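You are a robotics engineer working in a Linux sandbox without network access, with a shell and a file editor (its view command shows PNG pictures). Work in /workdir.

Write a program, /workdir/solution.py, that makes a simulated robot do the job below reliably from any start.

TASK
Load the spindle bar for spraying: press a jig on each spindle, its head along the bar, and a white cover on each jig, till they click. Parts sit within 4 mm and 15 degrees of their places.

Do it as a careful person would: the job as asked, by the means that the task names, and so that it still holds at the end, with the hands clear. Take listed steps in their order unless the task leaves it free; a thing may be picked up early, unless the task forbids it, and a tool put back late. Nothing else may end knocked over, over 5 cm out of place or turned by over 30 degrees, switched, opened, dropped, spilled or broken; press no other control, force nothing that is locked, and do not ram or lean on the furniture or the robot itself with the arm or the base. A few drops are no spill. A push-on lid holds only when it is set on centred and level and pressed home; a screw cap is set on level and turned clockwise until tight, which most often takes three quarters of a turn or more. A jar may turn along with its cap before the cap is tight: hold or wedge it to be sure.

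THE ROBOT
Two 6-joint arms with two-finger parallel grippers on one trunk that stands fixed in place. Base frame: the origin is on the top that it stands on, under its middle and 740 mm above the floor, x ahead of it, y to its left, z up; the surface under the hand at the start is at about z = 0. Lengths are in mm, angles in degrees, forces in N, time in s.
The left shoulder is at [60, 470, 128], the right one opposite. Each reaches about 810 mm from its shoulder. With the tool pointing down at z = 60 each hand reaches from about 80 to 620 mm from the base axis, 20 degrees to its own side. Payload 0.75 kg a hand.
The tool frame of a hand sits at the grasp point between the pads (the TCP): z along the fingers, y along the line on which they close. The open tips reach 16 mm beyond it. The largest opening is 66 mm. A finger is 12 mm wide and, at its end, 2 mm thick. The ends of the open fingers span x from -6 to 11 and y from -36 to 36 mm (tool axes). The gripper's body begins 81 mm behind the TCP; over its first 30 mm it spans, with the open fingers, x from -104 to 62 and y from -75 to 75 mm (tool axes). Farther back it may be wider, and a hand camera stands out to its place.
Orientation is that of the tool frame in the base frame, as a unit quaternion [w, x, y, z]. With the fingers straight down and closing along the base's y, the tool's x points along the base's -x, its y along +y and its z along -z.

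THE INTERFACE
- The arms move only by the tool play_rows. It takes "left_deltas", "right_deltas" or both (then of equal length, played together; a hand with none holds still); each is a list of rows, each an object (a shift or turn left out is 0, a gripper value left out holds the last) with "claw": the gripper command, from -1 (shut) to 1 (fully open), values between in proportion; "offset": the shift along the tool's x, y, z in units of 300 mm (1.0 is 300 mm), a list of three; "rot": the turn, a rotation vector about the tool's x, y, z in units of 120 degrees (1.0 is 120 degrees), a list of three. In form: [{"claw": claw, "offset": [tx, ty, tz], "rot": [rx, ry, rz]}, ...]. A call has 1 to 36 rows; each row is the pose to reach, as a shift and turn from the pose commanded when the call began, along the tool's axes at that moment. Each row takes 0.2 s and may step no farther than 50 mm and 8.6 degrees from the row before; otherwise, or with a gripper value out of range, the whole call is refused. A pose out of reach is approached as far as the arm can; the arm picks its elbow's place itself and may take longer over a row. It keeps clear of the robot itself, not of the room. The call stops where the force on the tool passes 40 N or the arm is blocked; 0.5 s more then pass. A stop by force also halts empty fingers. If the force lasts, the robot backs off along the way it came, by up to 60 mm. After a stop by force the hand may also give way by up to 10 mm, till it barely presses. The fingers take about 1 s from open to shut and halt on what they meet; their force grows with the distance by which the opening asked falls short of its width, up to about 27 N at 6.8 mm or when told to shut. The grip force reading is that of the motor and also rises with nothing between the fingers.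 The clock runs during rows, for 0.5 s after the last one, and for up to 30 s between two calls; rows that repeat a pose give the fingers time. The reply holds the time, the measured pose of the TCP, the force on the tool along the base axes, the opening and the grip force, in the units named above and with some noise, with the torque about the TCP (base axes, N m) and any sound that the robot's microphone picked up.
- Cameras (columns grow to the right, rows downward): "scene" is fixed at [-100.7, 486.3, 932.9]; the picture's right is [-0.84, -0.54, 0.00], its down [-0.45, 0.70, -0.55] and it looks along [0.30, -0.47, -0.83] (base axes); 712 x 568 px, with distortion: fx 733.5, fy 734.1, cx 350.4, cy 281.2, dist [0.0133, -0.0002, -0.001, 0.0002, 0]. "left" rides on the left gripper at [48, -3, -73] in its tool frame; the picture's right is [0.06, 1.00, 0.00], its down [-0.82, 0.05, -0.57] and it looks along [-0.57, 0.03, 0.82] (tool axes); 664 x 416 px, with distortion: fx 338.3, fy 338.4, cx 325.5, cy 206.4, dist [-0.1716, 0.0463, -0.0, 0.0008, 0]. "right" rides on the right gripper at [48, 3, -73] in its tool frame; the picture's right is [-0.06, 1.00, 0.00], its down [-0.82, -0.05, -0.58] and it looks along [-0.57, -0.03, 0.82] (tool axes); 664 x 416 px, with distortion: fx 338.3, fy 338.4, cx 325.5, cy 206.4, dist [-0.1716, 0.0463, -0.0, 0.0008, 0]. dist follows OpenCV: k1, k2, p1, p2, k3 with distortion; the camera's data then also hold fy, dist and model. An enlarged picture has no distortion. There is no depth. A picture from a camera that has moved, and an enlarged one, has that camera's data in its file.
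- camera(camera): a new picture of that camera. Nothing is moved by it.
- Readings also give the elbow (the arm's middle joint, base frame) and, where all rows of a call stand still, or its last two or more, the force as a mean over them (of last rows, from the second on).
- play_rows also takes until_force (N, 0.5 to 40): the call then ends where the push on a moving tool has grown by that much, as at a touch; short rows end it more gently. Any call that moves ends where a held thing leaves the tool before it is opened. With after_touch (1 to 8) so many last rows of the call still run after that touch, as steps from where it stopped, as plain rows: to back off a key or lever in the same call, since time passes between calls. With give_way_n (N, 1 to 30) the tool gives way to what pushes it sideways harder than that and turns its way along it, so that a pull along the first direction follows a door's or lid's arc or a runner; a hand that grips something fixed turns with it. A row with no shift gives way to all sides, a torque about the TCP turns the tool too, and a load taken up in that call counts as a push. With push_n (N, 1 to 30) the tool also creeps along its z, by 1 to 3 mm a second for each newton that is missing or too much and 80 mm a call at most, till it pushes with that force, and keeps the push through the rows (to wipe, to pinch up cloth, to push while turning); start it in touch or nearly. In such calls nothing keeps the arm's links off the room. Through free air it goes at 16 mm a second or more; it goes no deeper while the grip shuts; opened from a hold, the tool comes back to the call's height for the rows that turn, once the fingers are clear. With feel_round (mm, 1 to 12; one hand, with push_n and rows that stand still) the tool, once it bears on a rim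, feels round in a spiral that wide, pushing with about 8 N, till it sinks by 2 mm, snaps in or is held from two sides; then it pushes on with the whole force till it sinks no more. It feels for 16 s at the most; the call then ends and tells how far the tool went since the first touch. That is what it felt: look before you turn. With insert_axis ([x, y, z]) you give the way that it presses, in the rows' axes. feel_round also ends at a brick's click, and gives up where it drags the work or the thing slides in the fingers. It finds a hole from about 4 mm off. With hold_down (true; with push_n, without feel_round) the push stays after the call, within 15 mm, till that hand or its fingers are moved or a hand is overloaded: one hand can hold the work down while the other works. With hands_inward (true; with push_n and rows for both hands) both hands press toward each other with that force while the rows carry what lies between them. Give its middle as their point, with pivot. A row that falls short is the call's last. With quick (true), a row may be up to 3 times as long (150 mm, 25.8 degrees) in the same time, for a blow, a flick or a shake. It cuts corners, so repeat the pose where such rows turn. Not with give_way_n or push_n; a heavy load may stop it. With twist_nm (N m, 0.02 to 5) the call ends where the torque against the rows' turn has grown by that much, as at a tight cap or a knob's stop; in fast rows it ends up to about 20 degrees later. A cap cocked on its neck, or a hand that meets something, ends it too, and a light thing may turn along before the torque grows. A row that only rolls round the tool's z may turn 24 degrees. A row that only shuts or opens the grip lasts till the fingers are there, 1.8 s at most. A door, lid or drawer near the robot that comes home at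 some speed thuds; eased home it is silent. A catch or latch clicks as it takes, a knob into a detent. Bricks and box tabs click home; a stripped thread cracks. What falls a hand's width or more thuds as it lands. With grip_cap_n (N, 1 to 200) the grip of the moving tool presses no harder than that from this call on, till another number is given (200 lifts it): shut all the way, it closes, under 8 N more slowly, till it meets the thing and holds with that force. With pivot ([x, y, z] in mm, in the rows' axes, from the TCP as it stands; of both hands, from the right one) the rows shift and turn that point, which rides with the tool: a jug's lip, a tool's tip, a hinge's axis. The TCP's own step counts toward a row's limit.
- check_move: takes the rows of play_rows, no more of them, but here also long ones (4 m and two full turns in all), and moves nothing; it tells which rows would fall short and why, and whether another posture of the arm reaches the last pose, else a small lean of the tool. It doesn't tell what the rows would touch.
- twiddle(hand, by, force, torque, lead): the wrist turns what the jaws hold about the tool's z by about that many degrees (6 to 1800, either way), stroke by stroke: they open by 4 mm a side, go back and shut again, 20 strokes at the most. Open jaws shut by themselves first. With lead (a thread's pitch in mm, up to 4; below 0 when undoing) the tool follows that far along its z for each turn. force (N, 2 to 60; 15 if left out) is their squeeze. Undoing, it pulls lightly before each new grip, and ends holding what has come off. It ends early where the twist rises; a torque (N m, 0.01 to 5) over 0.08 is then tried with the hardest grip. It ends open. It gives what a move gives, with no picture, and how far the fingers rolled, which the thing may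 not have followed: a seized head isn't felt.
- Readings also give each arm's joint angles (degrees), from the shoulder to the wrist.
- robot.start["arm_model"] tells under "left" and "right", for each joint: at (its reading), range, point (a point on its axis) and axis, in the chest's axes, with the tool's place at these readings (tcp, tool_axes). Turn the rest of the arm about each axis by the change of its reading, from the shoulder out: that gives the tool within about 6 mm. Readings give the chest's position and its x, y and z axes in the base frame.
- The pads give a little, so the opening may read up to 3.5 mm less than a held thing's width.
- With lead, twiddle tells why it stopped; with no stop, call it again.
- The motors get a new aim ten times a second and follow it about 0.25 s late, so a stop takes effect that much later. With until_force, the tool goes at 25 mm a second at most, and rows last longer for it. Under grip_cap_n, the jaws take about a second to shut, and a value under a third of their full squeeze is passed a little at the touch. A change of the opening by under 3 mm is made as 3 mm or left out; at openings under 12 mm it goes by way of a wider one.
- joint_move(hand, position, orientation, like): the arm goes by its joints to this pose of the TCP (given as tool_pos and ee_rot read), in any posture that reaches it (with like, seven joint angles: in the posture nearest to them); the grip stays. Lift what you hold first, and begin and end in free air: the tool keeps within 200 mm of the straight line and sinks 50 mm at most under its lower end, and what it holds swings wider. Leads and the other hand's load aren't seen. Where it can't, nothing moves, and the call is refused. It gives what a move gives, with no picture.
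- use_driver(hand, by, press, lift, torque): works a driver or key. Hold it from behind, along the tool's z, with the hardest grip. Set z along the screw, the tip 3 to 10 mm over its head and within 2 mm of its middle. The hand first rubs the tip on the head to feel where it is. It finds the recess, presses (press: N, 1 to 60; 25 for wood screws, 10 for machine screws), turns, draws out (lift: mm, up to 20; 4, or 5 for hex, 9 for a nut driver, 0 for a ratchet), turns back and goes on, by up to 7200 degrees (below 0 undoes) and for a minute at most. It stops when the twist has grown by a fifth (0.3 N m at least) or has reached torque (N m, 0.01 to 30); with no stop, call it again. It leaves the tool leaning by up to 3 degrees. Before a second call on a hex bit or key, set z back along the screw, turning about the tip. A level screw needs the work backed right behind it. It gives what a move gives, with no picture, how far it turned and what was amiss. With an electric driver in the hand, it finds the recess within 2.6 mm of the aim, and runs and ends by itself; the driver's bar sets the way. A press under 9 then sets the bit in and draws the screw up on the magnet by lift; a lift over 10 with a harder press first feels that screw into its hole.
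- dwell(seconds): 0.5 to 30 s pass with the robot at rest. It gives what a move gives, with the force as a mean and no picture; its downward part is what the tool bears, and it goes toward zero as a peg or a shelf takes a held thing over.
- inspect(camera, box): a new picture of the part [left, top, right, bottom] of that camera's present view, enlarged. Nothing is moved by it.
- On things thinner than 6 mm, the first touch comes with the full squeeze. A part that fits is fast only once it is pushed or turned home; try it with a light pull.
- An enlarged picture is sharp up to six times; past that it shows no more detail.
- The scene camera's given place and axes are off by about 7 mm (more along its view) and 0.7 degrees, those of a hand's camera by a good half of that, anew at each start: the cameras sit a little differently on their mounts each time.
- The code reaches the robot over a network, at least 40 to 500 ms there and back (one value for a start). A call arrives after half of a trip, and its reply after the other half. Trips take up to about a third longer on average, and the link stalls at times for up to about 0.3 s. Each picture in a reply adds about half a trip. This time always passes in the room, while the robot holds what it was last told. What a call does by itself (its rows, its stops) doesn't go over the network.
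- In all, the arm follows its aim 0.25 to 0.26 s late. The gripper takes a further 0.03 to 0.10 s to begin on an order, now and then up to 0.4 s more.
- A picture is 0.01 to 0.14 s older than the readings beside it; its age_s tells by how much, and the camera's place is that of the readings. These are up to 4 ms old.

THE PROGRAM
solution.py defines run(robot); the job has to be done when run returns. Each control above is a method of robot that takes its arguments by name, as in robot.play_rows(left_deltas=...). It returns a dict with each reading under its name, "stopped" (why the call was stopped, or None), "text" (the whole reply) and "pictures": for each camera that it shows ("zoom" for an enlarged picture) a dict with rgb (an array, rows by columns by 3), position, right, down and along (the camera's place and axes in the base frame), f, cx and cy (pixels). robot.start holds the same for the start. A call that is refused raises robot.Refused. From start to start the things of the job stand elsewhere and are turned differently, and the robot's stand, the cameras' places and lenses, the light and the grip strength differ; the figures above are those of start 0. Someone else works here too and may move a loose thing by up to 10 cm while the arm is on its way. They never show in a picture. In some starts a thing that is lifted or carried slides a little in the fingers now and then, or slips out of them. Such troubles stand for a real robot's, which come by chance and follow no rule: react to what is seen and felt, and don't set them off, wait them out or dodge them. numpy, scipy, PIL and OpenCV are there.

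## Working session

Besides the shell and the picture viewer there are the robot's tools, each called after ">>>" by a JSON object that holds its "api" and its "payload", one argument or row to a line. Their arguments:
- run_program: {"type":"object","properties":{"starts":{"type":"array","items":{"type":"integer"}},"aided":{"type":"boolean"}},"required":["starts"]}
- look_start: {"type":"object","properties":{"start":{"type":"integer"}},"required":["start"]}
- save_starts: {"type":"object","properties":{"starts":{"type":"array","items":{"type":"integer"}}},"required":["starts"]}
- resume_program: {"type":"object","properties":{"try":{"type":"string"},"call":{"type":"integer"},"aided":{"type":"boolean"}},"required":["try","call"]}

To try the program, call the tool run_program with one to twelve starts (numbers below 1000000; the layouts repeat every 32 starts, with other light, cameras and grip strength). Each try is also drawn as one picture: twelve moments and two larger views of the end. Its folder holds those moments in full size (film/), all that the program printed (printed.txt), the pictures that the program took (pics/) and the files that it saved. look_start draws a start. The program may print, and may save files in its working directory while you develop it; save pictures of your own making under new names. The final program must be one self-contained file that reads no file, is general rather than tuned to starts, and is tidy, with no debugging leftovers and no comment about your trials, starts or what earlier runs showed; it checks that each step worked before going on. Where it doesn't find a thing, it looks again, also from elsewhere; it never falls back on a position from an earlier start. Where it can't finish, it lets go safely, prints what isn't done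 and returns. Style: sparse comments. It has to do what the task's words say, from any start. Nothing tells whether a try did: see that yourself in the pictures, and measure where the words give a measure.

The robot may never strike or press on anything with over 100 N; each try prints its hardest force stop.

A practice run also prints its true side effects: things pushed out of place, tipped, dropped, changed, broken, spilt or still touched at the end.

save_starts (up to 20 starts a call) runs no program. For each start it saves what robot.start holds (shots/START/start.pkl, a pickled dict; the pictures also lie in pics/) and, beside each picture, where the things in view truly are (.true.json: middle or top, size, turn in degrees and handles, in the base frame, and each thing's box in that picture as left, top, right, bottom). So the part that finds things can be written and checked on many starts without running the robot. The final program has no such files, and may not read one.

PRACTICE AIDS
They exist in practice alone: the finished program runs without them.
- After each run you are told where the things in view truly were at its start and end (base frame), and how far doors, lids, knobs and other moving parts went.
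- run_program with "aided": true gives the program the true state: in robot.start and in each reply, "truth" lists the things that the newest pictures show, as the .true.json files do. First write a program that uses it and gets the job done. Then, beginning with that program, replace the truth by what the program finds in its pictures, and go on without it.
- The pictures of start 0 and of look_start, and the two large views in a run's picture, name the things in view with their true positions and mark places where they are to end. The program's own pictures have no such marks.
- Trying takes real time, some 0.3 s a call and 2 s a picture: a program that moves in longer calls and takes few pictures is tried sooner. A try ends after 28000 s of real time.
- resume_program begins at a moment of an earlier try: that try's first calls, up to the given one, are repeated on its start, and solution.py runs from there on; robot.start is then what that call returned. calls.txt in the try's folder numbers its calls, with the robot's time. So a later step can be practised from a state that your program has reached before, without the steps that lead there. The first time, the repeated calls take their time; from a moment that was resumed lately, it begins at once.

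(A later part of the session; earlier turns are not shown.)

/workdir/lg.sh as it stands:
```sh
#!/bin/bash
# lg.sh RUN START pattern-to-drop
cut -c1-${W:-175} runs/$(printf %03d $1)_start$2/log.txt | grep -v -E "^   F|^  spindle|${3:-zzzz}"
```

>>> {"api": "run_program", "payload": {
  "starts": [37,52,54,33,47]
}}

```text
start 37: the program ran to its end; ended at 4536 s after 2170 calls; force stops 0; side effects: none; picture: runs/020_start37/film.png
truly, at the start (base frame, mm): clean jig middle [317.0, 159.0, 15.0], turned -27.0 degrees; clean jig middle [114.0, 244.0, 28.0], turned 71.0 degrees; clean jig middle [357.0, 304.0, 8.0], turned -96.0 degrees; clean jig middle [174.0, 169.0, 9.0], turned 155.0 degrees; clean jig middle [155.0, 249.0, 8.0], turned 94.0 degrees; clean jig middle [231.0, -38.0, 8.0], turned -102.0 degrees; bare cover middle [324.0, -3.0, 12.0], turned 65.0 degrees; bare cover middle [35.0, -210.0, 12.0], turned -9.0 degrees; bare cover middle [113.0, 52.0, 12.0], turned -174.0 degrees; bare cover middle [91.0, -70.0, 12.0], turned -104.0 degrees; bare cover middle [340.0, -150.0, 12.0], turned 85.0 degrees; bare cover middle [175.0, -315.0, 12.0], turned -7.0 degrees; supply blister tray middle [235.0, -170.0, 8.0], turned -90.0 degrees; leaflet middle [549.0, -49.0, 133.0], turned -96.0 degrees
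truly, at the end (base frame, mm): clean jig middle [385.0, 135.0, 86.0], turned -91.0 degrees; clean jig middle [385.0, -45.0, 86.0], turned -90.0 degrees; clean jig middle [385.0, 45.0, 86.0], turned 89.0 degrees; clean jig middle [385.0, -135.0, 86.0], turned 91.0 degrees; clean jig middle [385.0, -225.0, 86.0], turned 90.0 degrees; clean jig middle [385.0, 225.0, 86.0], turned 89.0 degrees; bare cover middle [385.0, -225.0, 124.0], turned -90.0 degrees; bare cover middle [385.0, 45.0, 124.0], turned -90.0 degrees; bare cover middle [385.0, 135.0, 124.0], turned 89.0 degrees; bare cover middle [385.0, -45.0, 124.0], turned -90.0 degrees; bare cover middle [385.0, 225.0, 124.0], turned -90.0 degrees; bare cover middle [385.0, -135.0, 124.0], turned 90.0 degrees; scrap tray middle [350.0, 750.0, 15.0], turned -90.0 degrees
Trouble: stopped in row 18 (right hand): the held thing left the tool; the commanded pose is now the measured one
Trouble: the fingers didn't close on a cover
Trouble: a jig isn't where it was
Trouble: stopped in row 3 (right hand): the held thing left the tool; the commanded pose is now the measured one
Trouble: stopped in row 11 (right hand): the arm was blocked (forearm on something outside); the commanded pose is now the measured one
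Trouble: the fingers didn't close on a cover
Trouble: stopped in row 4 (right hand): the held thing left the tool; the commanded pose is now the measured one
Trouble: a cover isn't where it was
Trouble: a cover isn't where it was
Trouble: the arm fell short
Trouble: stopped in row 4 (right hand): the held thing left the tool; the commanded pose is now the measured one
Trouble: a cover isn't where it was
Trouble: a cover isn't where it was
Trouble: a cover isn't where it was
Trouble: the fingers didn't close on a cover
All six jigs and covers are home.

start 52: the program ran to its end; ended at 2597 s after 1562 calls; force stops 0; side effects: none; picture: runs/020_start52/film.png
truly, at the start (base frame, mm): clean jig middle [353.0, 367.0, 31.0], turned 168.0 degrees; clean jig middle [355.0, 108.0, 8.0], turned 155.0 degrees; clean jig middle [329.0, -25.0, 8.0], turned -93.0 degrees; clean jig middle [310.0, 362.0, 12.0], turned 158.0 degrees; clean jig middle [295.0, 104.0, 55.0], turned -3.0 degrees; clean jig middle [134.0, 135.0, 8.0], turned 43.0 degrees; bare cover middle [199.0, -72.0, 12.0], turned 89.0 degrees; bare cover middle [120.0, -114.0, 12.0], turned 152.0 degrees; bare cover middle [204.0, 26.0, 12.0], turned -31.0 degrees; bare cover middle [388.0, -92.0, 12.0], turned 86.0 degrees; bare cover middle [274.0, -358.0, 12.0], turned -115.0 degrees; bare cover middle [243.0, -210.0, 20.0], turned -90.0 degrees; supply blister tray middle [285.0, -170.0, 8.0], turned -90.0 degrees; leaflet middle [582.0, 63.0, 133.0], turned -91.0 degrees
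truly, at the end (base frame, mm): clean jig middle [435.0, -135.0, 86.0], turned -91.0 degrees; clean jig middle [435.0, 135.0, 86.0], turned 88.0 degrees; clean jig middle [435.0, 45.0, 86.0], turned 89.0 degrees; clean jig middle [435.0, -45.0, 86.0], turned 91.0 degrees; clean jig middle [435.0, 225.0, 86.0], turned -91.0 degrees; clean jig middle [435.0, -225.0, 86.0], turned 89.0 degrees; bare cover middle [435.0, 45.0, 124.0], turned -90.0 degrees; bare cover middle [435.0, 135.0, 124.0], turned -91.0 degrees; bare cover middle [435.0, 225.0, 124.0], turned 90.0 degrees; bare cover middle [435.0, -45.0, 124.0], turned -90.0 degrees; bare cover middle [435.0, -135.0, 124.0], turned 90.0 degrees; bare cover middle [435.0, -225.0, 124.0], turned 90.0 degrees; scrap tray middle [400.0, 750.0, 15.0], turned -90.0 degrees; supply blister tray middle [285.0, -171.0, 8.0], turned -90.0 degrees
Trouble: a jig isn't where it was
Trouble: the fingers didn't close on a cover
Trouble: stopped in row 15 (right hand): the arm was blocked; the commanded pose is now the measured one
Trouble: the fingers didn't close on a cover
Trouble: the fingers didn't close on a cover
Trouble: a cover isn't where it was
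Trouble: the fingers didn't close on a cover
Trouble: a cover isn't where it was
All six jigs and covers are home.

start 54: the program ran to its end; ended at 1435 s after 875 calls; force stops 0; side effects: none; picture: runs/020_start54/film.png
truly, at the start (base frame, mm): clean jig middle [144.0, 163.0, 8.0], turned -60.0 degrees; clean jig middle [415.0, 253.0, 35.0], turned 48.0 degrees; clean jig middle [352.0, 371.0, 8.0], turned 175.0 degrees; clean jig middle [419.0, 109.0, 29.0], turned 73.0 degrees; clean jig middle [122.0, -126.0, 8.0], turned 62.0 degrees; clean jig middle [382.0, -203.0, 8.0], turned -1.0 degrees; bare cover middle [251.0, 217.0, 12.0], turned 104.0 degrees; bare cover middle [197.0, -11.0, 12.0], turned -82.0 degrees; bare cover middle [381.0, -62.0, 12.0], turned 105.0 degrees; bare cover middle [295.0, -281.0, 12.0], turned 8.0 degrees; bare cover middle [351.0, 38.0, 12.0], turned -85.0 degrees; bare cover middle [232.0, 33.0, 12.0], turned -49.0 degrees; supply blister tray middle [285.0, -120.0, 8.0], turned -90.0 degrees; leaflet middle [572.0, 114.0, 133.0], turned -94.0 degrees
truly, at the end (base frame, mm): clean jig middle [435.0, 185.0, 86.0], turned 90.0 degrees; clean jig middle [435.0, 275.0, 86.0], turned -88.0 degrees; clean jig middle [435.0, 5.0, 86.0], turned 92.0 degrees; clean jig middle [435.0, 95.0, 86.0], turned 89.0 degrees; clean jig middle [435.0, -175.0, 86.0], turned 90.0 degrees; clean jig middle [435.0, -85.0, 86.0], turned 91.0 degrees; bare cover middle [251.0, 217.0, 12.0], turned 104.0 degrees; bare cover middle [187.0, 43.0, 12.0], turned -96.0 degrees; bare cover middle [165.0, -77.0, 13.0], turned -64.0 degrees; bare cover middle [435.0, -175.0, 122.0], turned 90.0 degrees; bare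 cover middle [62.0, 54.0, 12.0], turned -65.0 degrees; bare cover middle [435.0, 275.0, 124.0], turned 91.0 degrees
Trouble: the fingers didn't close on a cover
Trouble: stopped in row 2 (right hand): the force on the tool changed by as much as was asked; the commanded pose now lies on the row's line, as far along as the tool got
Trouble: a cover isn't where it was
Trouble: the arm fell short
Trouble: the arm fell short
Trouble: the arm fell short
Trouble: the arm fell short
Trouble: the arm fell short
Trouble: the arm fell short
Trouble: the arm fell short
Trouble: the arm fell short
Trouble: the arm fell short
Trouble: the arm fell short
Not done: cover on spindle 2, cover on spindle 3, cover on spindle 4, cover on spindle 5

start 33: the program ran to its end; ended at 4926 s after 2563 calls; force stops 0; side effects: none; picture: runs/020_start33/film.png
truly, at the start (base frame, mm): clean jig middle [435.0, 311.0, 19.0], turned 141.0 degrees; clean jig middle [298.0, 408.0, 9.0], turned 118.0 degrees; clean jig middle [259.0, 417.0, 8.0], turned 31.0 degrees; clean jig middle [365.0, 166.0, 15.0], turned -55.0 degrees; clean jig middle [370.0, 333.0, 8.0], turned 128.0 degrees; clean jig middle [157.0, 2.0, 8.0], turned -167.0 degrees; bare cover middle [385.0, 53.0, 12.0], turned 83.0 degrees; bare cover middle [327.0, -160.0, 20.0], turned -90.0 degrees; bare cover middle [302.0, -289.0, 12.0], turned 92.0 degrees; bare cover middle [231.0, -298.0, 12.0], turned 123.0 degrees; bare cover middle [213.0, 188.0, 12.0], turned -63.0 degrees; bare cover middle [243.0, -160.0, 20.0], turned -90.0 degrees; supply blister tray middle [285.0, -120.0, 8.0], turned -90.0 degrees; leaflet middle [599.0, -10.0, 133.0], turned -92.0 degrees
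truly, at the end (base frame, mm): clean jig middle [435.0, 275.0, 86.0], turned 90.0 degrees; clean jig middle [435.0, 5.0, 86.0], turned 90.0 degrees; clean jig middle [435.0, 95.0, 86.0], turned 89.0 degrees; clean jig middle [435.0, 185.0, 86.0], turned -91.0 degrees; clean jig middle [435.0, -85.0, 86.0], turned 90.0 degrees; clean jig middle [435.0, -175.0, 86.0], turned 89.0 degrees; bare cover middle [435.0, 95.0, 124.0], turned -90.0 degrees; bare cover middle [435.0, -175.0, 124.0], turned 90.0 degrees; bare cover middle [435.0, 275.0, 124.0], turned 90.0 degrees; bare cover middle [435.0, 185.0, 124.0], turned 90.0 degrees; bare cover middle [435.0, 5.0, 124.0], turned -90.0 degrees; bare cover middle [435.0, -85.0, 124.0], turned -90.0 degrees
Trouble: the fingers didn't close on a cover
Trouble: a jig isn't where it was
Trouble: no free way
Trouble: a cover isn't where it was
Trouble: stopped in row 6 (right hand): the held thing left the tool; the commanded pose is now the measured one
Trouble: stopped in row 15 (left hand): the held thing left the tool; the commanded pose is now the measured one
Trouble: stopped in row 15 (left hand): the held thing left the tool; the commanded pose is now the measured one
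Trouble: a cover isn't where it was
Trouble: a cover isn't where it was
Trouble: stopped in row 27 (left hand): the held thing left the tool; the commanded pose is now the measured one
Trouble: a cover isn't where it was
Trouble: the fingers didn't close on a cover
Trouble: a cover isn't where it was
Trouble: a cover isn't where it was
Trouble: the fingers didn't close on a cover
Trouble: the fingers didn't close on a cover
Trouble: stopped in row 5 (left hand): the force on the tool changed by as much as was asked; the commanded pose now lies on the row's line, as far along as the tool got
Trouble: stopped in row 2 (left hand): the force on the tool changed by as much as was asked; the commanded pose now lies on the row's line, as far along as the tool got
Trouble: stopped in row 4 (left hand): the force on the tool changed by as much as was asked; the commanded pose now lies on the row's line, as far along as the tool got
Trouble: stopped in row 2 (left hand): the force on the tool changed by as much as was asked; the commanded pose now lies on the row's line, as far along as the tool got
Trouble: stopped in row 2 (left hand): the force on the tool changed by as much as was asked; the commanded pose now lies on the row's line, as far along as the tool got
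All six jigs and covers are home.

start 47: the program ran to its end; ended at 5178 s after 2755 calls; force stops 0; side effects: none; picture: runs/020_start47/film.png
truly, at the start (base frame, mm): clean jig middle [142.0, -24.0, 8.0], turned -166.0 degrees; clean jig middle [377.0, 300.0, 16.0], turned 118.0 degrees; clean jig middle [473.0, 413.0, 10.0], turned 140.0 degrees; clean jig middle [241.0, 288.0, 8.0], turned -167.0 degrees; clean jig middle [162.0, 157.0, 8.0], turned 38.0 degrees; clean jig middle [168.0, 294.0, 8.0], turned -169.0 degrees; bare cover middle [389.0, -227.0, 12.0], turned -86.0 degrees; bare cover middle [370.0, 21.0, 12.0], turned 101.0 degrees; bare cover middle [387.0, 133.0, 12.0], turned 79.0 degrees; bare cover middle [162.0, -163.0, 12.0], turned -166.0 degrees; bare cover middle [390.0, -329.0, 12.0], turned -35.0 degrees; bare cover middle [271.0, 30.0, 12.0], turned 41.0 degrees; supply blister tray middle [285.0, -120.0, 8.0], turned -90.0 degrees; leaflet middle [597.0, -22.0, 133.0], turned -95.0 degrees
truly, at the end (base frame, mm): clean jig middle [435.0, -175.0, 86.0], turned 91.0 degrees; clean jig middle [435.0, 275.0, 86.0], turned 88.0 degrees; clean jig middle [435.0, 5.0, 86.0], turned -89.0 degrees; clean jig middle [435.0, 95.0, 86.0], turned 90.0 degrees; clean jig middle [435.0, -85.0, 86.0], turned 89.0 degrees; clean jig middle [435.0, 185.0, 86.0], turned 89.0 degrees; bare cover middle [435.0, -175.0, 124.0], turned -90.0 degrees; bare cover middle [435.0, 275.0, 124.0], turned 90.0 degrees; bare cover middle [435.0, -85.0, 124.0], turned -90.0 degrees; bare cover middle [435.0, 95.0, 124.0], turned 90.0 degrees; bare cover middle [435.0, 5.0, 124.0], turned 90.0 degrees; bare cover middle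 [435.0, 185.0, 124.0], turned 90.0 degrees
Trouble: the fingers didn't close on a cover
Trouble: a cover isn't where it was
Trouble: the fingers didn't close on a cover
Trouble: a cover isn't where it was
Trouble: a cover isn't where it was
Trouble: the fingers didn't close on a cover
Trouble: a cover isn't where it was
Trouble: stopped in row 2 (left hand): the force on the tool changed by as much as was asked; the commanded pose now lies on the row's line, as far along as the tool got
Trouble: the fingers didn't close on a cover
Trouble: a cover isn't where it was
Trouble: a cover isn't where it was
Trouble: stopped in row 2 (left hand): the force on the tool changed by as much as was asked; the commanded pose now lies on the row's line, as far along as the tool got
Trouble: a cover isn't where it was
Trouble: a cover isn't where it was
Trouble: a cover isn't where it was
Trouble: the fingers didn't close on a cover
All six jigs and covers are home.
```

```bash
cd /workdir
W=260 ./lg.sh 20 54 '^   above|^   in |^   down|^   pushed|^ target|heard: snap|^ seat' | sed -E 's/\[[0-9]+\]//g' | grep -v -E "^ in hand|^ target" | tail -62
```

```text
   short 15.2 3.9 [-0.1  2.8 -1.1 -2.   0.4  2.1] ['clock: 1216.1']
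   short 9.8 3.0 [-0.6  0.1  0.  -1.8 -2.4  2.2] ['clock: 1218.9']
   short 23.3 2.9 [-0.1  2.6 -0.9 -0.6 -3.   0.2] ['clock: 1224.1']
TROUBLE Trouble the arm fell short
   short 9.5 2.3 [-0.3  0.1 -0.7 -2.2  0.2 -0.3] ['clock: 1235.2']
   short 18.6 3.3 [-0.2  2.4  0.2 -2.3 -2.7  2.6] ['clock: 1238.0']
   short 18.2 3.1 [ 0.3  2.6  0.1  0.2 -0.5  2.9] ['clock: 1239.6']
   short 15.9 4.1 [ 0.1  2.8 -0.6 -2.4 -0.1  2.2] ['clock: 1243.0']
   short 11.0 2.9 [-0.2  0.3 -0.2 -2.3 -2.2  0.3] ['clock: 1245.8']
   short 24.7 3.0 [-0.6  2.8 -0.9 -0.3 -2.8  0.1] ['clock: 1250.9']
TROUBLE Trouble the arm fell short
   short 15.0 3.7 [-0.4  1.2 -0.  -2.3 -2.7  2.4] ['clock: 1263.8']
   short 14.8 4.2 [-0.7  2.3 -0.5 -2.3  0.2  2.2] ['clock: 1265.4']
   short 15.6 4.0 [ 0.   2.8 -0.7 -2.1  0.1  2.3] ['clock: 1268.6']
   short 11.7 3.1 [-0.9  0.   0.1 -1.9 -2.6  1.4] ['clock: 1271.0']
   short 21.8 2.5 [-0.7  2.5 -0.5 -0.4 -2.5  0. ] ['clock: 1275.8']
TROUBLE Trouble the arm fell short
   short 8.6 1.8 [-0.4  0.1  0.2 -2.2 -0.4  2. ] ['clock: 1278.7']
   short 8.6 2.3 [-0.3 -0.2  0.1 -2.1 -0.3 -0.1] ['clock: 1287.7']
   short 19.4 3.5 [-0.4  2.7 -0.4 -2.4 -2.2  2.4] ['clock: 1290.8']
   short 12.9 3.1 [ 0.4  2.7 -1.1 -0.3  0.4  2.5] ['clock: 1292.5']
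   short 16.7 4.1 [-0.   2.7 -0.5 -2.3 -0.1  2.3] ['clock: 1295.8']
   short 11.2 3.5 [-0.8 -0.   0.3 -2.1 -2.6  2.5] ['clock: 1298.0']
   short 27.4 2.9 [-0.8  3.1 -1.2 -0.5 -2.2  0.1] ['clock: 1303.2']
TROUBLE Trouble the arm fell short
   short 9.2 2.2 [-0.2  0.3 -0.7 -2.2  0.2 -0.3] ['clock: 1312.7']
   short 18.0 3.4 [-0.3  2.6 -0.1 -2.3 -2.4  2.7] ['clock: 1315.9']
   short 13.0 3.5 [-0.6  2.5 -0.5 -0.   0.2  2.2] ['clock: 1317.7']
   short 14.1 4.2 [-0.   2.5 -0.5 -2.2  0.2  2.3] ['clock: 1320.3']
   short 11.5 3.7 [-0.4  0.   0.1 -2.4 -2.4  2.8] ['clock: 1322.9']
   short 25.4 2.7 [-0.9  2.8 -0.7  0.1 -2.7 -0.6] ['clock: 1327.3']
TROUBLE Trouble the arm fell short
   short 9.3 2.7 [ 0.2  0.4 -0.9 -2.7  0.1  0.2] ['clock: 1336.2']
   short 18.6 3.0 [-0.9  2.6 -0.5 -2.3 -2.5  1.9] ['clock: 1339.2']
   short 13.8 3.1 [-0.   2.7 -0.9 -0.1  0.4  2.2] ['clock: 1341.2']
   short 17.6 4.4 [-0.1  2.5 -0.1 -2.3 -0.2  2.3] ['clock: 1343.6']
   short 10.6 3.5 [-0.6  0.   0.4 -2.3 -2.9  2.5] ['clock: 1346.2']
   short 22.5 2.6 [-0.6  2.6 -0.7 -0.5 -2.6  0.3] ['clock: 1350.4']
TROUBLE Trouble the arm fell short
   short 10.6 2.2 [-0.7 -0.1  0.2 -2.4  0.   1.9] ['clock: 1353.3']
   short 9.8 2.5 [-0.2  0.  -0.7 -2.4  0.3 -0. ] ['clock: 1362.2']
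   short 19.5 3.5 [-0.2  2.8 -0.2 -2.4 -2.5  2.8] ['clock: 1365.5']
   short 12.2 2.8 [ 0.6  2.6 -0.8  0.   0.3  2.6] ['clock: 1366.9']
   short 16.6 4.3 [ 0.2  2.9 -0.9 -2.4  0.3  2.7] ['clock: 1370.1']
   short 11.7 3.1 [-0.8  0.4 -0.  -2.1 -2.4  2.3] ['clock: 1372.5']
   short 23.0 2.9 [-0.4  2.3 -0.6 -1.1 -2.4  0.8] ['clock: 1377.3']
TROUBLE Trouble the arm fell short
   short 8.6 2.4 [ 0.1  0.  -0.7 -2.4  0.1  0.1] ['clock: 1386.7']
   short 13.1 4.4 [-0.6 -0.1  0.4 -2.4 -2.7  2.2] ['clock: 1390.0']
   short 14.6 2.1 [ 0.1  2.4  0.   0.1 -0.4  0.2] ['clock: 1391.5']
   short 16.8 4.3 [ 0.1  2.8 -0.7 -2.3 -0.   2.6] ['clock: 1394.9']
   short 11.9 3.2 [-0.6  0.3  0.2 -2.4 -2.9  0.4] ['clock: 1397.3']
   short 25.0 2.5 [-1.   2.8 -0.4  0.4 -2.4 -0.9] ['clock: 1401.5']
TROUBLE Trouble the arm fell short
   short 8.0 2.5 [ 0.2  0.  -0.3 -2.5 -0.1  0.2] ['clock: 1410.2']
   short 15.1 4.6 [-0.9  0.2 -0.5 -2.3 -2.4  2.1] ['clock: 1412.6']
   short 12.2 3.0 [-0.1  2.9 -1.3 -0.1  0.7  2.2] ['clock: 1414.6']
   short 16.5 4.2 [-0.1  2.7 -0.7 -2.4  0.2  2.1] ['clock: 1417.2']
   short 11.4 3.0 [-0.5  0.   0.1 -2.4 -2.3  1.6] ['clock: 1419.6']
   short 24.3 2.6 [-0.6  2.9 -1.  -0.1 -2.4  0.1] ['clock: 1424.7']
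TROUBLE Trouble the arm fell short
   short 8.1 2.5 [ 0.2  0.2 -0.6 -2.4  0.2  0.4] ['clock: 1434.5']
```

```bash
cd /workdir && ls && wc -l src/*.py && cat lg.sh && ls runs | tail -8
```

```text
build.py
cache
cal0.pkl
cal2.pkl
dev
exp
lg.sh
meas.py
mont.py
old
pickviews.py
pics
runs
sh.py
shots
solution.py
src
start0
t.py
v
  143 src/a_geom.py
  161 src/b_shapes.py
  150 src/c_view.py
  281 src/d_fit.py
  210 src/e_scene.py
  248 src/f_arm.py
  294 src/g_plan.py
  358 src/h_job.py
 1845 total
#!/bin/bash
# lg.sh RUN START pattern-to-drop
cut -c1-${W:-175} runs/$(printf %03d $1)_start$2/log.txt | grep -v -E "^   F|^  spindle|${3:-zzzz}"
019_start22
019_start25
019_start5
020_start33
020_start37
020_start47
020_start52
020_start54
```

```bash
cd /workdir && cat src/f_arm.py
```

```text
# ---------------------------------------------------------------- arms

MIRROR = np.array([-1, 1, 1, -1, 1, -1])
PARK = np.array([0.0, -22, 92, 0, 100, 0])
# Postures of the left arm from which its camera sees the table from many sides.
SURVEY = np.array([[-12, -22, 112, -8, 90, 56], [-6, -4, 90, -2, 100, 80], [2, 10, 68, -14, 114, 144], [-8, -22, 112, -26, 60, 146],
                   [-70, -2, 104, 56, 34, 120], [-48, 20, 66, -4, 50, 112], [-22, 0, 94, -50, 96, 0], [-74, 34, 42, 40, 90, -96],
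                   [-72, -22, 106, -20, 72, -66], [-72, -23, 123, 2, 72, -58], [-70, -23, 120, 0, 66, -116],
                   [-28, -6, 106, -64, 60, -76]], float)
# The joints have friction and are soft: the command must lead them, turning backward and forward, and more under a load.
LEADS = np.array([[-0.12, -0.15, 0, -0.2, -0.18, -0.2], [0.08, -0.2, 0, 0.2, 0.25, 0.15]])
LIFT_LEADS = np.array([[0, 0, 0], [1.75, 2.25, 1], [-3.3, 2.3, 1], [0, 0, 0], [0, 0, 0], [0, 0, 0]])     # per metre of reach
GIVE = np.array([0.2, 0.2, 0.2, 0.7, 0.7, 0.7])     # per N m
WIDE, NARROW = 12.0, 7.0        # by how much the fingers open beyond a part
STANDOFF, LIFT = 45.0, 50.0
WAYS_UP = np.vstack([UP] + [spin(2, range(0, 360, 45)) @ spin(1, tilt) @ UP for tilt in (25, 50, 75)])


class Trouble(Exception):
    """A step didn't work."""


class NoWay(Trouble):
    """A move wasn't begun."""


class Arm:
    """One arm. Joint angles are as the robot reads them; tool poses are the corrected ones."""

    def __init__(self, robot, side, scene):
        self.robot, self.side, self.scene = robot, side, scene
        self.held = None        # (part, its pose in the hand)
        self.model = Model(side, robot.start)
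        self.heard = set()
        self.take(robot.start)
        self.command, self.anchored = self.q, False
        self.leads = LEADS.copy()

    def take(self, reply):
        w, *xyz = reply[self.side + "_ee_rot"]
        self.q = inverse(self.side, pose(Rotation.from_quat([*xyz, w]).as_matrix(), reply[self.side + "_tool_pos"]))
        self.opening = float(reply[self.side + "_opening"])
        self.force = np.array(reply[self.side + "_force"])
        self.reply = reply
        heard = [line for line in reply.get("text", "").splitlines() if line.startswith("heard")]
        self.heard |= {sound for line in heard for sound in ("snap", "click", "pop", "thud") if sound in line}
        if heard or reply.get('stopped'): log('   !!', self.side, heard, reply.get('stopped'), reply['clock'])  #dev

    @property
    def tool(self):
        return self.model.tool(self.q)

    @property
    def clicked(self):
        return bool(self.heard & {"snap", "click"})

    @property
    def load(self):
        return self.held and (self.held[0].shape, self.held[1])

    def cloud(self):
        return self.scene.cloud(*(self.held or ())[:1])

    def lead(self, q, way):
        """By how much the command must lead joints that turn this way (-1 to 1)."""
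        tool, elbow, wrist = forward(self.side, q)
        reach = (np.array([elbow, wrist, tool[:3, 3]]) - SHOULDER[self.side]) @ spin(2, q[0])[:, 0] / 1000
        return (1 - way) / 2 * (self.leads[0] - LIFT_LEADS @ reach) + (1 + way) / 2 * self.leads[1]

    def anchor(self):
        """Makes the commanded pose a known one again."""
        command = self.q + self.lead(self.q, 0)
        T = forward(self.side, command)[0]
        *xyz, w = Rotation.from_matrix(T[:3, :3]).as_quat().tolist()
        with contextlib.suppress(self.robot.Refused):
            self.take(self.robot.joint_move(hand=self.side, position=T[:3, 3].tolist(), orientation=[w, *xyz]))
            self.command, self.anchored = command, True

    def play(self, path, opening=None, **options):
        """Plays joint angles as rows. Returns why it stopped, or None."""
        path = list(path)
        while path:
            back = inv(forward(self.side, self.command)[0])
            rows = []
            for q in path[:36]:
                step = back @ forward(self.side, q)[0]
                turn = rotvec(step[:3, :3])
                if rows and (norm(turn) > 115 or norm(step[:3, 3]) > 290):
                    break
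                rows.append({"offset": (step[:3, 3] / 300).tolist(), "rot": (turn / 120).tolist()})
                if opening is not None:
                    rows[-1]["claw"] = float(np.clip(opening / 33 - 1, -1, 1))
            try:
                self.take(self.robot.play_rows(**{self.side + "_deltas": rows}, **options))
            except self.robot.Refused as refusal:
                return str(refusal)
            self.command, path = path[len(rows) - 1], path[len(rows):]
            if self.reply["stopped"]:
                self.command, self.anchored = self.q, False
                return self.reply["stopped"]
        return None

    def steps(self, corners, shift_step=40, turn_step=7.5):
        """Rows along straight joint paths from the commanded angles through the corners."""
        path = [self.command]
        for q in corners:
            fine = np.linspace(path[-1], q, 21)
            poses = forward(self.side, fine)[0]
            moved, turned = gap(poses[1:], poses[:-1])
            count = 20 * max(moved.max() / shift_step, turned.max() / turn_step, np.abs(fine[1] - fine[0]).max() / (1.5 * turn_step))
            path += list(np.linspace(path[-1], q, int(count) + 2)[1:])
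        return path[1:]

    def shortfall(self, q):
        """Tells if the arm has come to rest far from these joint angles; its command is then unknown."""
        moved, turned = gap(self.tool, self.model.tool(q))
        if moved > 8 or turned > 2.5: log('   short', round(moved, 1), round(turned, 1), (self.q - q).round(1), extra(self))  #dev
        if moved > 20 or turned > 5:
            self.anchored = False
            return "the arm fell short"
        return None

    def go(self, *corners, opening=None):
        if not self.anchored:
            self.anchor()
        way = corners[-1] - ([self.q] + list(corners))[-2]
        last = corners[-1] + self.lead(corners[-1], np.clip(way, -1, 1))
        stopped = self.play(self.steps([*corners[:-1], last]) + [last], opening) or self.shortfall(corners[-1])
        if stopped:
            raise Trouble(stopped)

    def look(self):
        return View(self.robot.camera(camera=self.side)["pictures"][self.side], self.model, self.opening)

    def is_free(self, corners, cloud, opening, margin=12.0):
        """Whether the straight joint paths through the corners keep clear; near the ends it may be tighter."""
        counts = [int(np.abs(b - a) @ [0.7, 0.7, 0.6, 0.3, 0.3, 0.2] + 2) for a, b in zip(corners, corners[1:])]
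        q = np.vstack([np.linspace(a, b, n) for a, b, n in zip(corners, corners[1:], counts)])
        poses = self.model.tool(q)
        held = self.load
        heights = table_clearance(poses, opening)
        if held:
            heights = np.minimum(heights, apply(poses @ held[1], held[0].points[::5])[..., 2].min(1))

        def spare(k):
            return min(heights[k], clearance(poses[k], opening, cloud, held))

        moved = np.r_[0, np.cumsum(np.abs(np.diff(q, axis=0)).max(1))]
        needed = np.minimum(margin, np.minimum(spare(0) + moved, max(spare(-1), -1) + moved[-1] - moved) - 1)
        return room(q[1:]).min() > min(0, room(q[0])) and all(spare(k) >= needed[k] for k in np.argsort(heights))

    def route(self, start, goal, cloud, opening):
        """Corners of a free joint path, or None."""
        def lifted(q, by):
            back = np.clip(q[1] - PARK[1], 0, by)
            return q - [0, back, 1.25 * by - back, 0, 0, 0]

        options = [[]] + [[lifted(start, a)] * (a > 0) + [lifted(goal, b)] * (b > 0)
                          for a, b in sorted(itertools.product((0, 8, 18, 32), repeat=2), key=sum)[1:]]
        random = np.random.default_rng(0)
        for k in range(90):
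            swing = [random.uniform(-0.3, 0) * (k % 3 == 1), 0, 0, 0, 0, 0]
            ends = [lifted(q + q * swing, random.uniform(0, 30)) + random.normal(0, [4, 0, 6, 8, 8, 8]) for q in (start, goal)]
            options.append([ends[0], (start + goal) / 2 * [0.7, 0, 0, 1, 0, 1] + PARK, ends[1]] if k % 3 == 2 else ends)
        return next((via + [goal] for via in options if self.is_free([start, *via, goal], cloud, opening)), None)

    def travel(self, goal, opening=None):
        """Goes through free air to these joint angles."""
        cloud = self.cloud()
        cloud, widest = cloud[thin_out(cloud, 5)], max(self.opening, opening or 0)
        corners = room(goal) > 0 and clearance(self.model.tool(goal), widest, cloud) > -2 and self.route(self.q, goal, cloud, widest)
        if not corners:
            raise NoWay("no free way")
        self.go(*corners, opening=opening)

    def park(self):
        if np.abs(self.q - PARK).max() > 5:
            self.travel(PARK)

    def glide(self, T, step=8.0, learn=True, **options):
        """Takes the tool straight to T. Returns why it stopped, or None."""
        moved, turned = gap(self.tool, T)
        count = max(2, int(max(moved / step, turned / 4)) + 1)
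        path = self.model.solve(blend(self.tool, T, np.arange(1, count + 1) / count))
        if room(path).min() < -4:
            raise NoWay("out of reach")
        if not self.anchored:
            self.anchor()
        rows, reached, way = [self.command], self.q, np.zeros(6)
        for q in path:
            turning = np.abs(q - reached) > 0.08
            way = np.where(turning, np.sign(q - reached), way)
            rows.append(np.where(turning, q + self.lead(q, way), rows[-1]))
            reached = np.where(turning, q, reached)
        stopped = self.play(self.steps(rows[1:]), **options) or self.shortfall(path[-1])
        if learn and not stopped:
            self.leads += 0.4 * np.clip(path[-1] - self.q, -1, 1) * [way < 0, way > 0] - 0.05 * (self.leads - LEADS)
        return stopped

    def reach(self, T, **options):
        stopped = self.glide(T, **options)
        if stopped:
            raise Trouble(stopped)

    def settle(self, T, tolerance=1.0, tries=5, point=FINGER_TIP):
        """Corrects the command until this point of the tool rests where T has it."""
        for _ in range(tries):
            if norm(apply(self.tool, point) - apply(T, point)) < tolerance:
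                break
            self.reach(T)

    def leave(self):
        """Takes the hand up, or back if it is empty, by the way on which it catches least on anything."""
        T, cloud = self.tool, self.cloud()
        cloud = cloud[norm(cloud - apply(T, [0, 0, -60]), axis=1) < 220]
        before = distances(T, self.opening, cloud, self.load)
        cloud, before = cloud[before < LIFT + 5], np.minimum(before[before < LIFT + 5], 5)
        ways = np.vstack([WAYS_UP, -T[:3, 2]])
        goals = pose(p=LIFT * ways) @ T

        def catching(k):
            return sum((before - distances(step, self.opening, cloud, self.load)).max(initial=0) ** 2
                       for step in blend(T, goals[k], np.arange(1, 11) / 10))

        costs = np.where(room(self.model.solve(goals)) > -2, 8 * (1 - ways @ ways[0 if self.held else -1]), np.inf)
        index, cost = cheapest(costs, catching, len(ways))
        if index is None:
            raise NoWay("no way out")
        if cost > 0.3: log('  leave', ways[index].round(2), round(cost, 1))  #dev
        self.reach(goals[index], learn=False)

    def back_out(self):
        """Goes from among things into free air; empty fingers open first."""
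        if not self.held and self.opening < 60:
            self.grip(self.opening + WIDE)
        if apply(self.tool, FINGER_TIP)[2] < 190:
            self.leave()

    def grip(self, opening):
        self.play([self.command] * 2, opening)

    def lead_for(self, force, point):
        """By how much the command must lead the joints to exert this force at a point."""
        local = apply(inv(self.tool), point)
        levers = (apply(self.model.tool(self.q + 0.01 * np.eye(6)), local) - point) / np.radians(0.01) / 1000
        return GIVE * (levers @ force)
```

```bash
cd /workdir && cat src/h_job.py
```

```text
# ---------------------------------------------------------------- the job

JIG.entry, COVER.entry = PIN_TOP - SEAT_HEIGHT, 100 + 15.8 - COVER_HEIGHT     # where, over its place, a part first meets


class Lost(Trouble):
    """Things aren't where they were seen."""


class Job:
    def __init__(self, robot):
        self.scene = Scene()
        self.arms = [Arm(robot, side, self.scene) for side in SIDES]
        self.random = np.random.default_rng(0)
        self.in_doubt = True        # whether things may lie otherwise than the scene has them
        self.touched = False        # whether anything has been handled since the last survey

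    def tour(self, scatter):
        """Pictures of the whole table."""
        views = []
        for arm in self.arms:
            arm.park()
        for arm in self.arms:
            for q in SURVEY:
                q = np.clip(q + self.random.normal(0, scatter * np.array([5, 2, 3, 5, 4, 12])), *EASY_LIMITS.T)
                with contextlib.suppress(NoWay):
                    arm.travel(q if arm.side == "left" else q * MIRROR, 66)
                    views.append(arm.look())
            arm.park()
            views.append(arm.look())
        return views

    def survey(self):
        first = self.scene.bar is None
        views = self.tour(0 if first else 1)
        if first:
            calibrate([arm.model for arm in self.arms], views)
        self.scene.read(views)
        if first:
            level = self.scene.level()
            for arm in self.arms:
                arm.model.level = level
                arm.model.set_errors(arm.model.errors)
        for part in self.scene.loose:
            part.lay()
        self.in_doubt = self.touched = False
        log('SURVEY', len(views), ' '.join(f"{p.shape.name[0]}{p.centre.round().astype(int).tolist() if p.pin is None else p.pin}{p.score:.2f}" for p in self.scene.parts))  #dev

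    def examine(self, move, opening):
        """Looks at the part from aside and from the way in. Returns whether the move still fits it."""
        arm, part = move.arm, move.part
        T = part.pose @ move.in_part
        views = []
        rolls = sorted((-90, 90, -55, 55), key=lambda roll: abs(arm.model.solve(T)[5] - roll) - 3 * abs(roll))
        for back, roll in itertools.product((STANDOFF + 35, STANDOFF + 10), rolls):
            with contextlib.suppress(NoWay):
                arm.travel(arm.model.solve(T @ pose(spin(2, roll), (0, 0, -back))), 66)
                views.append(arm.look())
                break
        arm.travel(arm.model.solve(T @ shift(0, 0, -STANDOFF)), opening)
        views.append(arm.look())
        both = refit(part.shape, part.pose, views)[0]
        # The last view shares its errors with the grasp, so it has the last word.
        found, score = fit(part.shape, both, views[-1:], CLOSE, (4, 2.5))
        moved = part.shape.displacement(part.pose, found)
        log(' examine', len(views), diff(part.pose, both), diff(both, found), round(score, 2)); [shot(v, [(part.shape, T)], tag='pre') for v, T in zip(views[::-1], (found, both))]  #dev
        if score < (SURE if moved < 8 else PLAIN):
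            raise Lost(f"a {part.shape.name} isn't where it was")
        part.pose, part.score = found, max(score, part.score)
        return moved < 8

    def approach(self, arm, T, *distances):
        self.touched = True
        for back in distances:
            arm.reach(T @ shift(0, 0, -back), until_force=15)
            arm.settle(T @ shift(0, 0, -back))

    def pick_up(self, move):
        arm, part = move.arm, move.part
        T = part.pose @ move.in_part
        self.approach(arm, T, 14, 0)
        before = diff(T, arm.tool), arm.force  #dev
        arm.grip(0)
        log(' grasp', *before, 'opening', arm.opening, move.width, diff(T, arm.tool), arm.force)  #dev
        if not -6 < arm.opening - move.width < 4:
            raise Lost(f"the fingers didn't close on a {part.shape.name}")
        arm.held = part, inv(arm.tool) @ part.pose
        arm.leave()
        self.check_hold(arm)

    def check_hold(self, arm):
        """Finds the held part in a new picture, which it returns."""
        part, in_hand = arm.held
        view = arm.look()
        found, score = fit(part.shape, view.tool @ in_hand, [view], CLOSE)
        first = score  #dev
        if score < 0.5:
            for turn, slide in itertools.product((0, -15, 15, -35, 35), (0, -8, 8)):
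                slip = pose(spin(1, turn), FINGER_TIP * 0.6 + [slide, 0, 0]) @ shift(-0.6 * FINGER_TIP)
                other, other_score = fit(part.shape, view.tool @ slip @ in_hand, [view])
                if other_score - 0.12 > score:
                    found, score = other, other_score - 0.12
        log(' in hand', diff(view.tool @ in_hand, found), round(first, 2), round(score, 2), arm.opening); shot(view, [(part.shape, found)], tag='held')  #dev
        if arm.opening < 5:
            raise Lost(f"a {part.shape.name} has left the fingers")
        if score > 0.3:
            arm.held = part, inv(view.tool) @ found
        return view

    def deliver(self, arm, move=None):
        """Brings the held part to its goal, which is chosen anew if the part lies otherwise in the hand than planned."""
        part = arm.held[0]

        def as_planned():
            return move is not None and part.shape.displacement(arm.held[1], inv(move.in_part)) < 7

        for _ in range(4):
            if not as_planned():
                part.pose = arm.tool @ arm.held[1]
                move = next_move(self.scene, self.arms)
                if move.part is None:
                    return self.set_aside(arm)
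                log(' REPLAN', move.pin if move.rest is None else (move.rest[:2, 3], move.goal[2, :3]), round(move.cost, 1))  #dev
            arm.travel(arm.model.solve(raised(move.goal, LIFT + 5) @ inv(arm.held[1])))
            self.check_hold(arm)
            if as_planned():
                break
        if move.pin is None:
            self.put_down(move)
        else:
            self.mount(move)

    def put_down(self, move):
        arm, part = move.arm, move.part
        # Where the hand would meet the table, it is turned as planned and the part a little otherwise.
        poses = blend(move.goal @ inv(arm.held[1]), move.goal @ inv(move.in_part), np.linspace(0, 1, 6))
        heights = apply(poses @ arm.held[1], part.shape.points)[..., 2].min(1)
        poses[:, 2, 3] += heights[0] - heights
        drops = np.maximum(0, 1 - table_clearance(poses, arm.opening))
        best = np.argmin(drops + np.linspace(0, 1.5, 6))
        T = raised(poses[best], drops[best])
        for up in (10, 0):
            arm.reach(raised(T, up))
            arm.settle(raised(T, up), tries=2)
        log(' down', diff(T, arm.tool), arm.force, round(table_clearance(arm.tool, arm.opening), 1), round(apply(arm.tool @ arm.held[1], part.shape.points)[:, 2].min(), 1))  #dev
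        arm.held, part.pose, part.moves = None, move.rest, part.moves + 1
        width = arm.opening
        # The fingers part in steps, so that a tipped part sinks back on the lower one.
        for wider in (7, 16, 26) if abs(T[2, 1]) > 0.4 or gap(move.goal, move.rest)[1] > 5 else (WIDE,):
            arm.grip(width + wider)
            if table_clearance(T, width + wider) < 0.5:
                arm.reach(raised(T, 0.5 - table_clearance(T, width + wider)), learn=False)
        arm.reach(arm.tool @ shift(0, 0, -STANDOFF))

    def aim(self, move):
        """The goal as a picture from right above it shows it."""
        arm = move.arm
        view = self.check_hold(arm)
        if move.part.shape is COVER:
            return move.goal
        view.hide(apply(view.tool @ arm.held[1], JIG.points[JIG.points[:, 2] < 40]))
        T = self.scene.bar @ shift(PINS[move.pin], 0, 0)
        found, score = fit(SPINDLE, T, [view], (0.1, 0.1, 0.1, 1.5, 1.5, 0.5), (4, 2.5))
        log(' target', diff(T, found)[:3], round(score, 2))  #dev
        return shift((found - T)[:3, 3] * [1, 1, 0] * (score > 0.5)) @ move.goal

    def thread(self, move):
        """Lowers the held part over what it goes on; where it sits up on that, it tries round about."""
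        arm, entry = move.arm, move.part.shape.entry
        for miss in [(0, 0), (0, 0), (2.5, 0), (-2.5, 0), (0, 2.5), (0, -2.5), (3.5, 3.5), (-3.5, -3.5), (3.5, -3.5), (-3.5, 3.5)]:
            arm.reach(raised(move.goal, entry + 10) @ inv(arm.held[1]))
            goal = shift(*miss, 0) @ self.aim(move)
            T = goal @ inv(arm.held[1])
            arm.reach(raised(T, entry + 5))
            arm.settle(raised(T, entry + 5), point=arm.held[1][:3, 3])
            state(arm, goal, 'above')  #dev
            for height in (entry + 1, entry - 3, entry - 11):
                arm.reach(raised(T, height), learn=height > entry)
            state(arm, goal, 'in')  #dev
            if arm.tool[2, 3] < T[2, 3] + entry - 6.5:
                return T
        arm.reach(raised(T, LIFT))
        raise Trouble(f"a {move.part.shape.name} doesn't go on")

    @staticmethod
    def push(arm, point, most):
        """Pushes straight down on a point, harder and harder, till it clicks."""
        command, start = arm.command, arm.tool[2, 3]
        for force in range(4, most + 1, 4):
            if arm.clicked or arm.force[2] > most - 2 or arm.tool[2, 3] < start - 9:
                break
            if arm.play([command + arm.lead_for(-force * UP, point)] * 3):
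                break
            log('   F', force, arm.force, round(arm.tool[2, 3] - start, 1))  #dev
        arm.anchor()

    def mount(self, move):
        arm, part = move.arm, move.part
        T = self.thread(move)
        arm.heard -= {"snap", "click"}
        for height in (10, 3, 0):
            if arm.glide(raised(T, height), learn=False):
                break
        state(arm, move.goal, 'down')  #dev
        self.push(arm, (arm.tool @ arm.held[1])[:3, 3], 32)
        state(arm, move.goal, 'pushed')  #dev
        opening = crowding(arm.tool, arm.opening, self.scene.cloud(part), False)[1]
        arm.held, part.pose, part.pin = None, move.goal, move.pin
        arm.grip(opening + 2)
        arm.reach(arm.tool @ shift(0, 0, -STANDOFF), learn=False)
        self.check_seat(arm, part)

    def check_seat(self, arm, part):
        """A part is home once it has clicked, or has stayed in its place under two more presses."""
        view = arm.look()
        found, score = fit(part.shape, part.pose, [view], (3, 3, 20, 2, 2, 6))
        log(' seat', arm.clicked, diff(part.pose, found), round(score, 2)); shot(view, [(part.shape, found)], tag='after')  #dev
        part.home = arm.clicked or (part.presses >= 2 and score > SURE)
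        if not arm.clicked and (score < SURE or part.shape.displacement(part.pose, found) > 6):
            raise Lost(f"a {part.shape.name} isn't on as it should be")

    def press_home(self, part):
        """Presses on a part's crown with the fingertips."""
        part.presses += 1
        crown = apply(part.pose, [0, 0, part.shape.high[2]])
        yaw = rotvec(self.scene.bar[:3, :3])[2]
        poses, cloud = pressing(crown, (yaw - 90, yaw + 90), range(-40, 41, 10)), self.scene.cloud(part)
        costs = np.array([strain(arm, poses) + angle_between(poses[:, :3, 2], -UP) / 20 for arm in self.arms])
        index, _ = cheapest(costs, lambda _, k: crowding(poses[k], 22, cloud)[0], 40)
        if index is None:
            raise NoWay(f"no way to press a {part.shape.name}")
        arm, T = self.use(self.arms[index[0]]), poses[index[1]]
        log('PRESS', arm.side, part.shape.name, part.pin, gname(inv(part.pose) @ T))  #dev
        arm.travel(arm.model.solve(raised(T, 40)), 32)
        self.approach(arm, raised(T, 10), 0)
        arm.heard -= {"snap", "click"}
        arm.glide(T, learn=False)
        self.push(arm, crown, 32)
        arm.reach(raised(T, 40), learn=False)
        self.check_seat(arm, part)

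    def use(self, arm):
        for other in self.arms:
            if other is not arm:
                other.park()
        return arm

    def carry_out(self, move):
        arm, part = self.use(move.arm), move.part
        T = part.pose @ move.in_part
        opening = crowding(T, move.width, self.scene.cloud(part))[1]
        log('MOVE', arm.side, part.shape.name, part.centre, move.pin if move.rest is None else (move.rest[:2, 3], move.goal[2, :3]), round(move.cost, 1), gname(move.in_part), opening, arm.reply['clock'])  #dev
        try:
            if self.examine(move, opening):
                self.pick_up(move)
        except Trouble:
            self.scene.failed.append(T)
            raise
        if arm.held:
            self.deliver(arm, move)

    def set_aside(self, arm):
        """Puts the held part down on free table, whichever way up it is."""
        part, in_hand = arm.held
        cloud = self.scene.cloud(part)
        leans = pose(spin(1, range(135, 226, 15)))
        leans[:, 2, 3] = 1.5 - np.minimum(apply(leans @ in_hand, part.shape.points)[..., 2].min(1), table_clearance(leans, arm.opening + WIDE))
        poses = (SPOTS[:, None] @ leans).reshape(-1, 4, 4)
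        space = cKDTree(cloud[:, :2]).query(apply(poses @ in_hand, part.shape.centre)[:, :2], distance_upper_bound=100)[0]
        costs = strain(arm, poses) + poses[:, 2, 3] / 10 - np.minimum(space, 100) / 5
        index, _ = cheapest(costs, lambda k: crowding(poses[k], arm.opening, cloud, False)[0], 300)
        if index is None:
            raise NoWay(f"no room to put a {part.shape.name} down")
        log('ASIDE', poses[index][:3, 3], poses[index][:3, 2])  #dev
        arm.travel(arm.model.solve(raised(poses[index], LIFT)))
        arm.glide(poses[index], learn=False, until_force=12)
        part.pose, arm.held, self.in_doubt = arm.tool @ in_hand, None, True
        arm.back_out()

    def listen(self, arm):
        """A thud tells that something has fallen, a pop that something near the hand has come off."""
        if "pop" in arm.heard:
            for part in self.scene.mounted:
                if norm(part.centre - arm.tool[:3, 3]) < 250 and part is self.scene.topmost(part.pin):
                    part.home, part.presses = False, 0
        self.in_doubt |= bool(arm.heard & {"pop", "thud"})
        arm.heard.clear()

    def step(self):
        """Does the next thing. Returns whether there was one."""
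        for arm in self.arms:
            self.listen(arm)
            if arm.held:
                self.deliver(arm)
                return True
        if self.in_doubt:
            self.survey()
        for part in self.scene.mounted:
            if not part.home and part.presses < 2 and part is self.scene.topmost(part.pin):
                self.press_home(part)
                return True
        move = next_move(self.scene, self.arms)
        if move.part is not None:
            self.carry_out(move)
        return move.part is not None

    def free_hands(self, keep):
        """Takes the hands out into free air. What they hold is put down unless they keep it."""
        for arm in self.arms:
            if arm.held:
                arm.grip(0)
                if arm.opening < 5:
                    arm.held, self.in_doubt = None, True
            with contextlib.suppress(Trouble):
                arm.back_out()
            if arm.held and not keep:
                with contextlib.suppress(Trouble):
                    self.set_aside(arm)

    def missing(self):
        """What isn't done."""
        done = {(part.shape, part.pin) for part in self.scene.mounted if part.home or self.scene.topmost(part.pin).home}
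        return [f"{shape.name} on spindle {pin + 1}" for pin in range(6) for shape in (JIG, COVER) if (shape, pin) not in done]

    def work(self):
        troubles = idle = 0     # since the last step that worked
        for _ in range(120):
            try:
                if self.step():
                    troubles = idle = 0
                    continue
                idle += 1
                if idle > 3 or not (self.touched or self.missing()):
                    return
                self.in_doubt = True
            except Trouble as trouble:
                print("Trouble:", trouble)
                log('TROUBLE', type(trouble).__name__, trouble)  #dev
                troubles += 1
                if troubles > 9:
                    return
                self.in_doubt |= not isinstance(trouble, NoWay) or troubles % 3 == 0
                self.free_hands(keep=troubles % 3 > 0)


def run(robot):
    job = Job(robot)
    try:
        job.work()
    finally:
        job.free_hands(keep=False)
        for arm in job.arms:
            with contextlib.suppress(Trouble):
                arm.park()
    missing = job.missing()
    print("Not done: " + ", ".join(missing) if missing else "All six jigs and covers are home.")
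```

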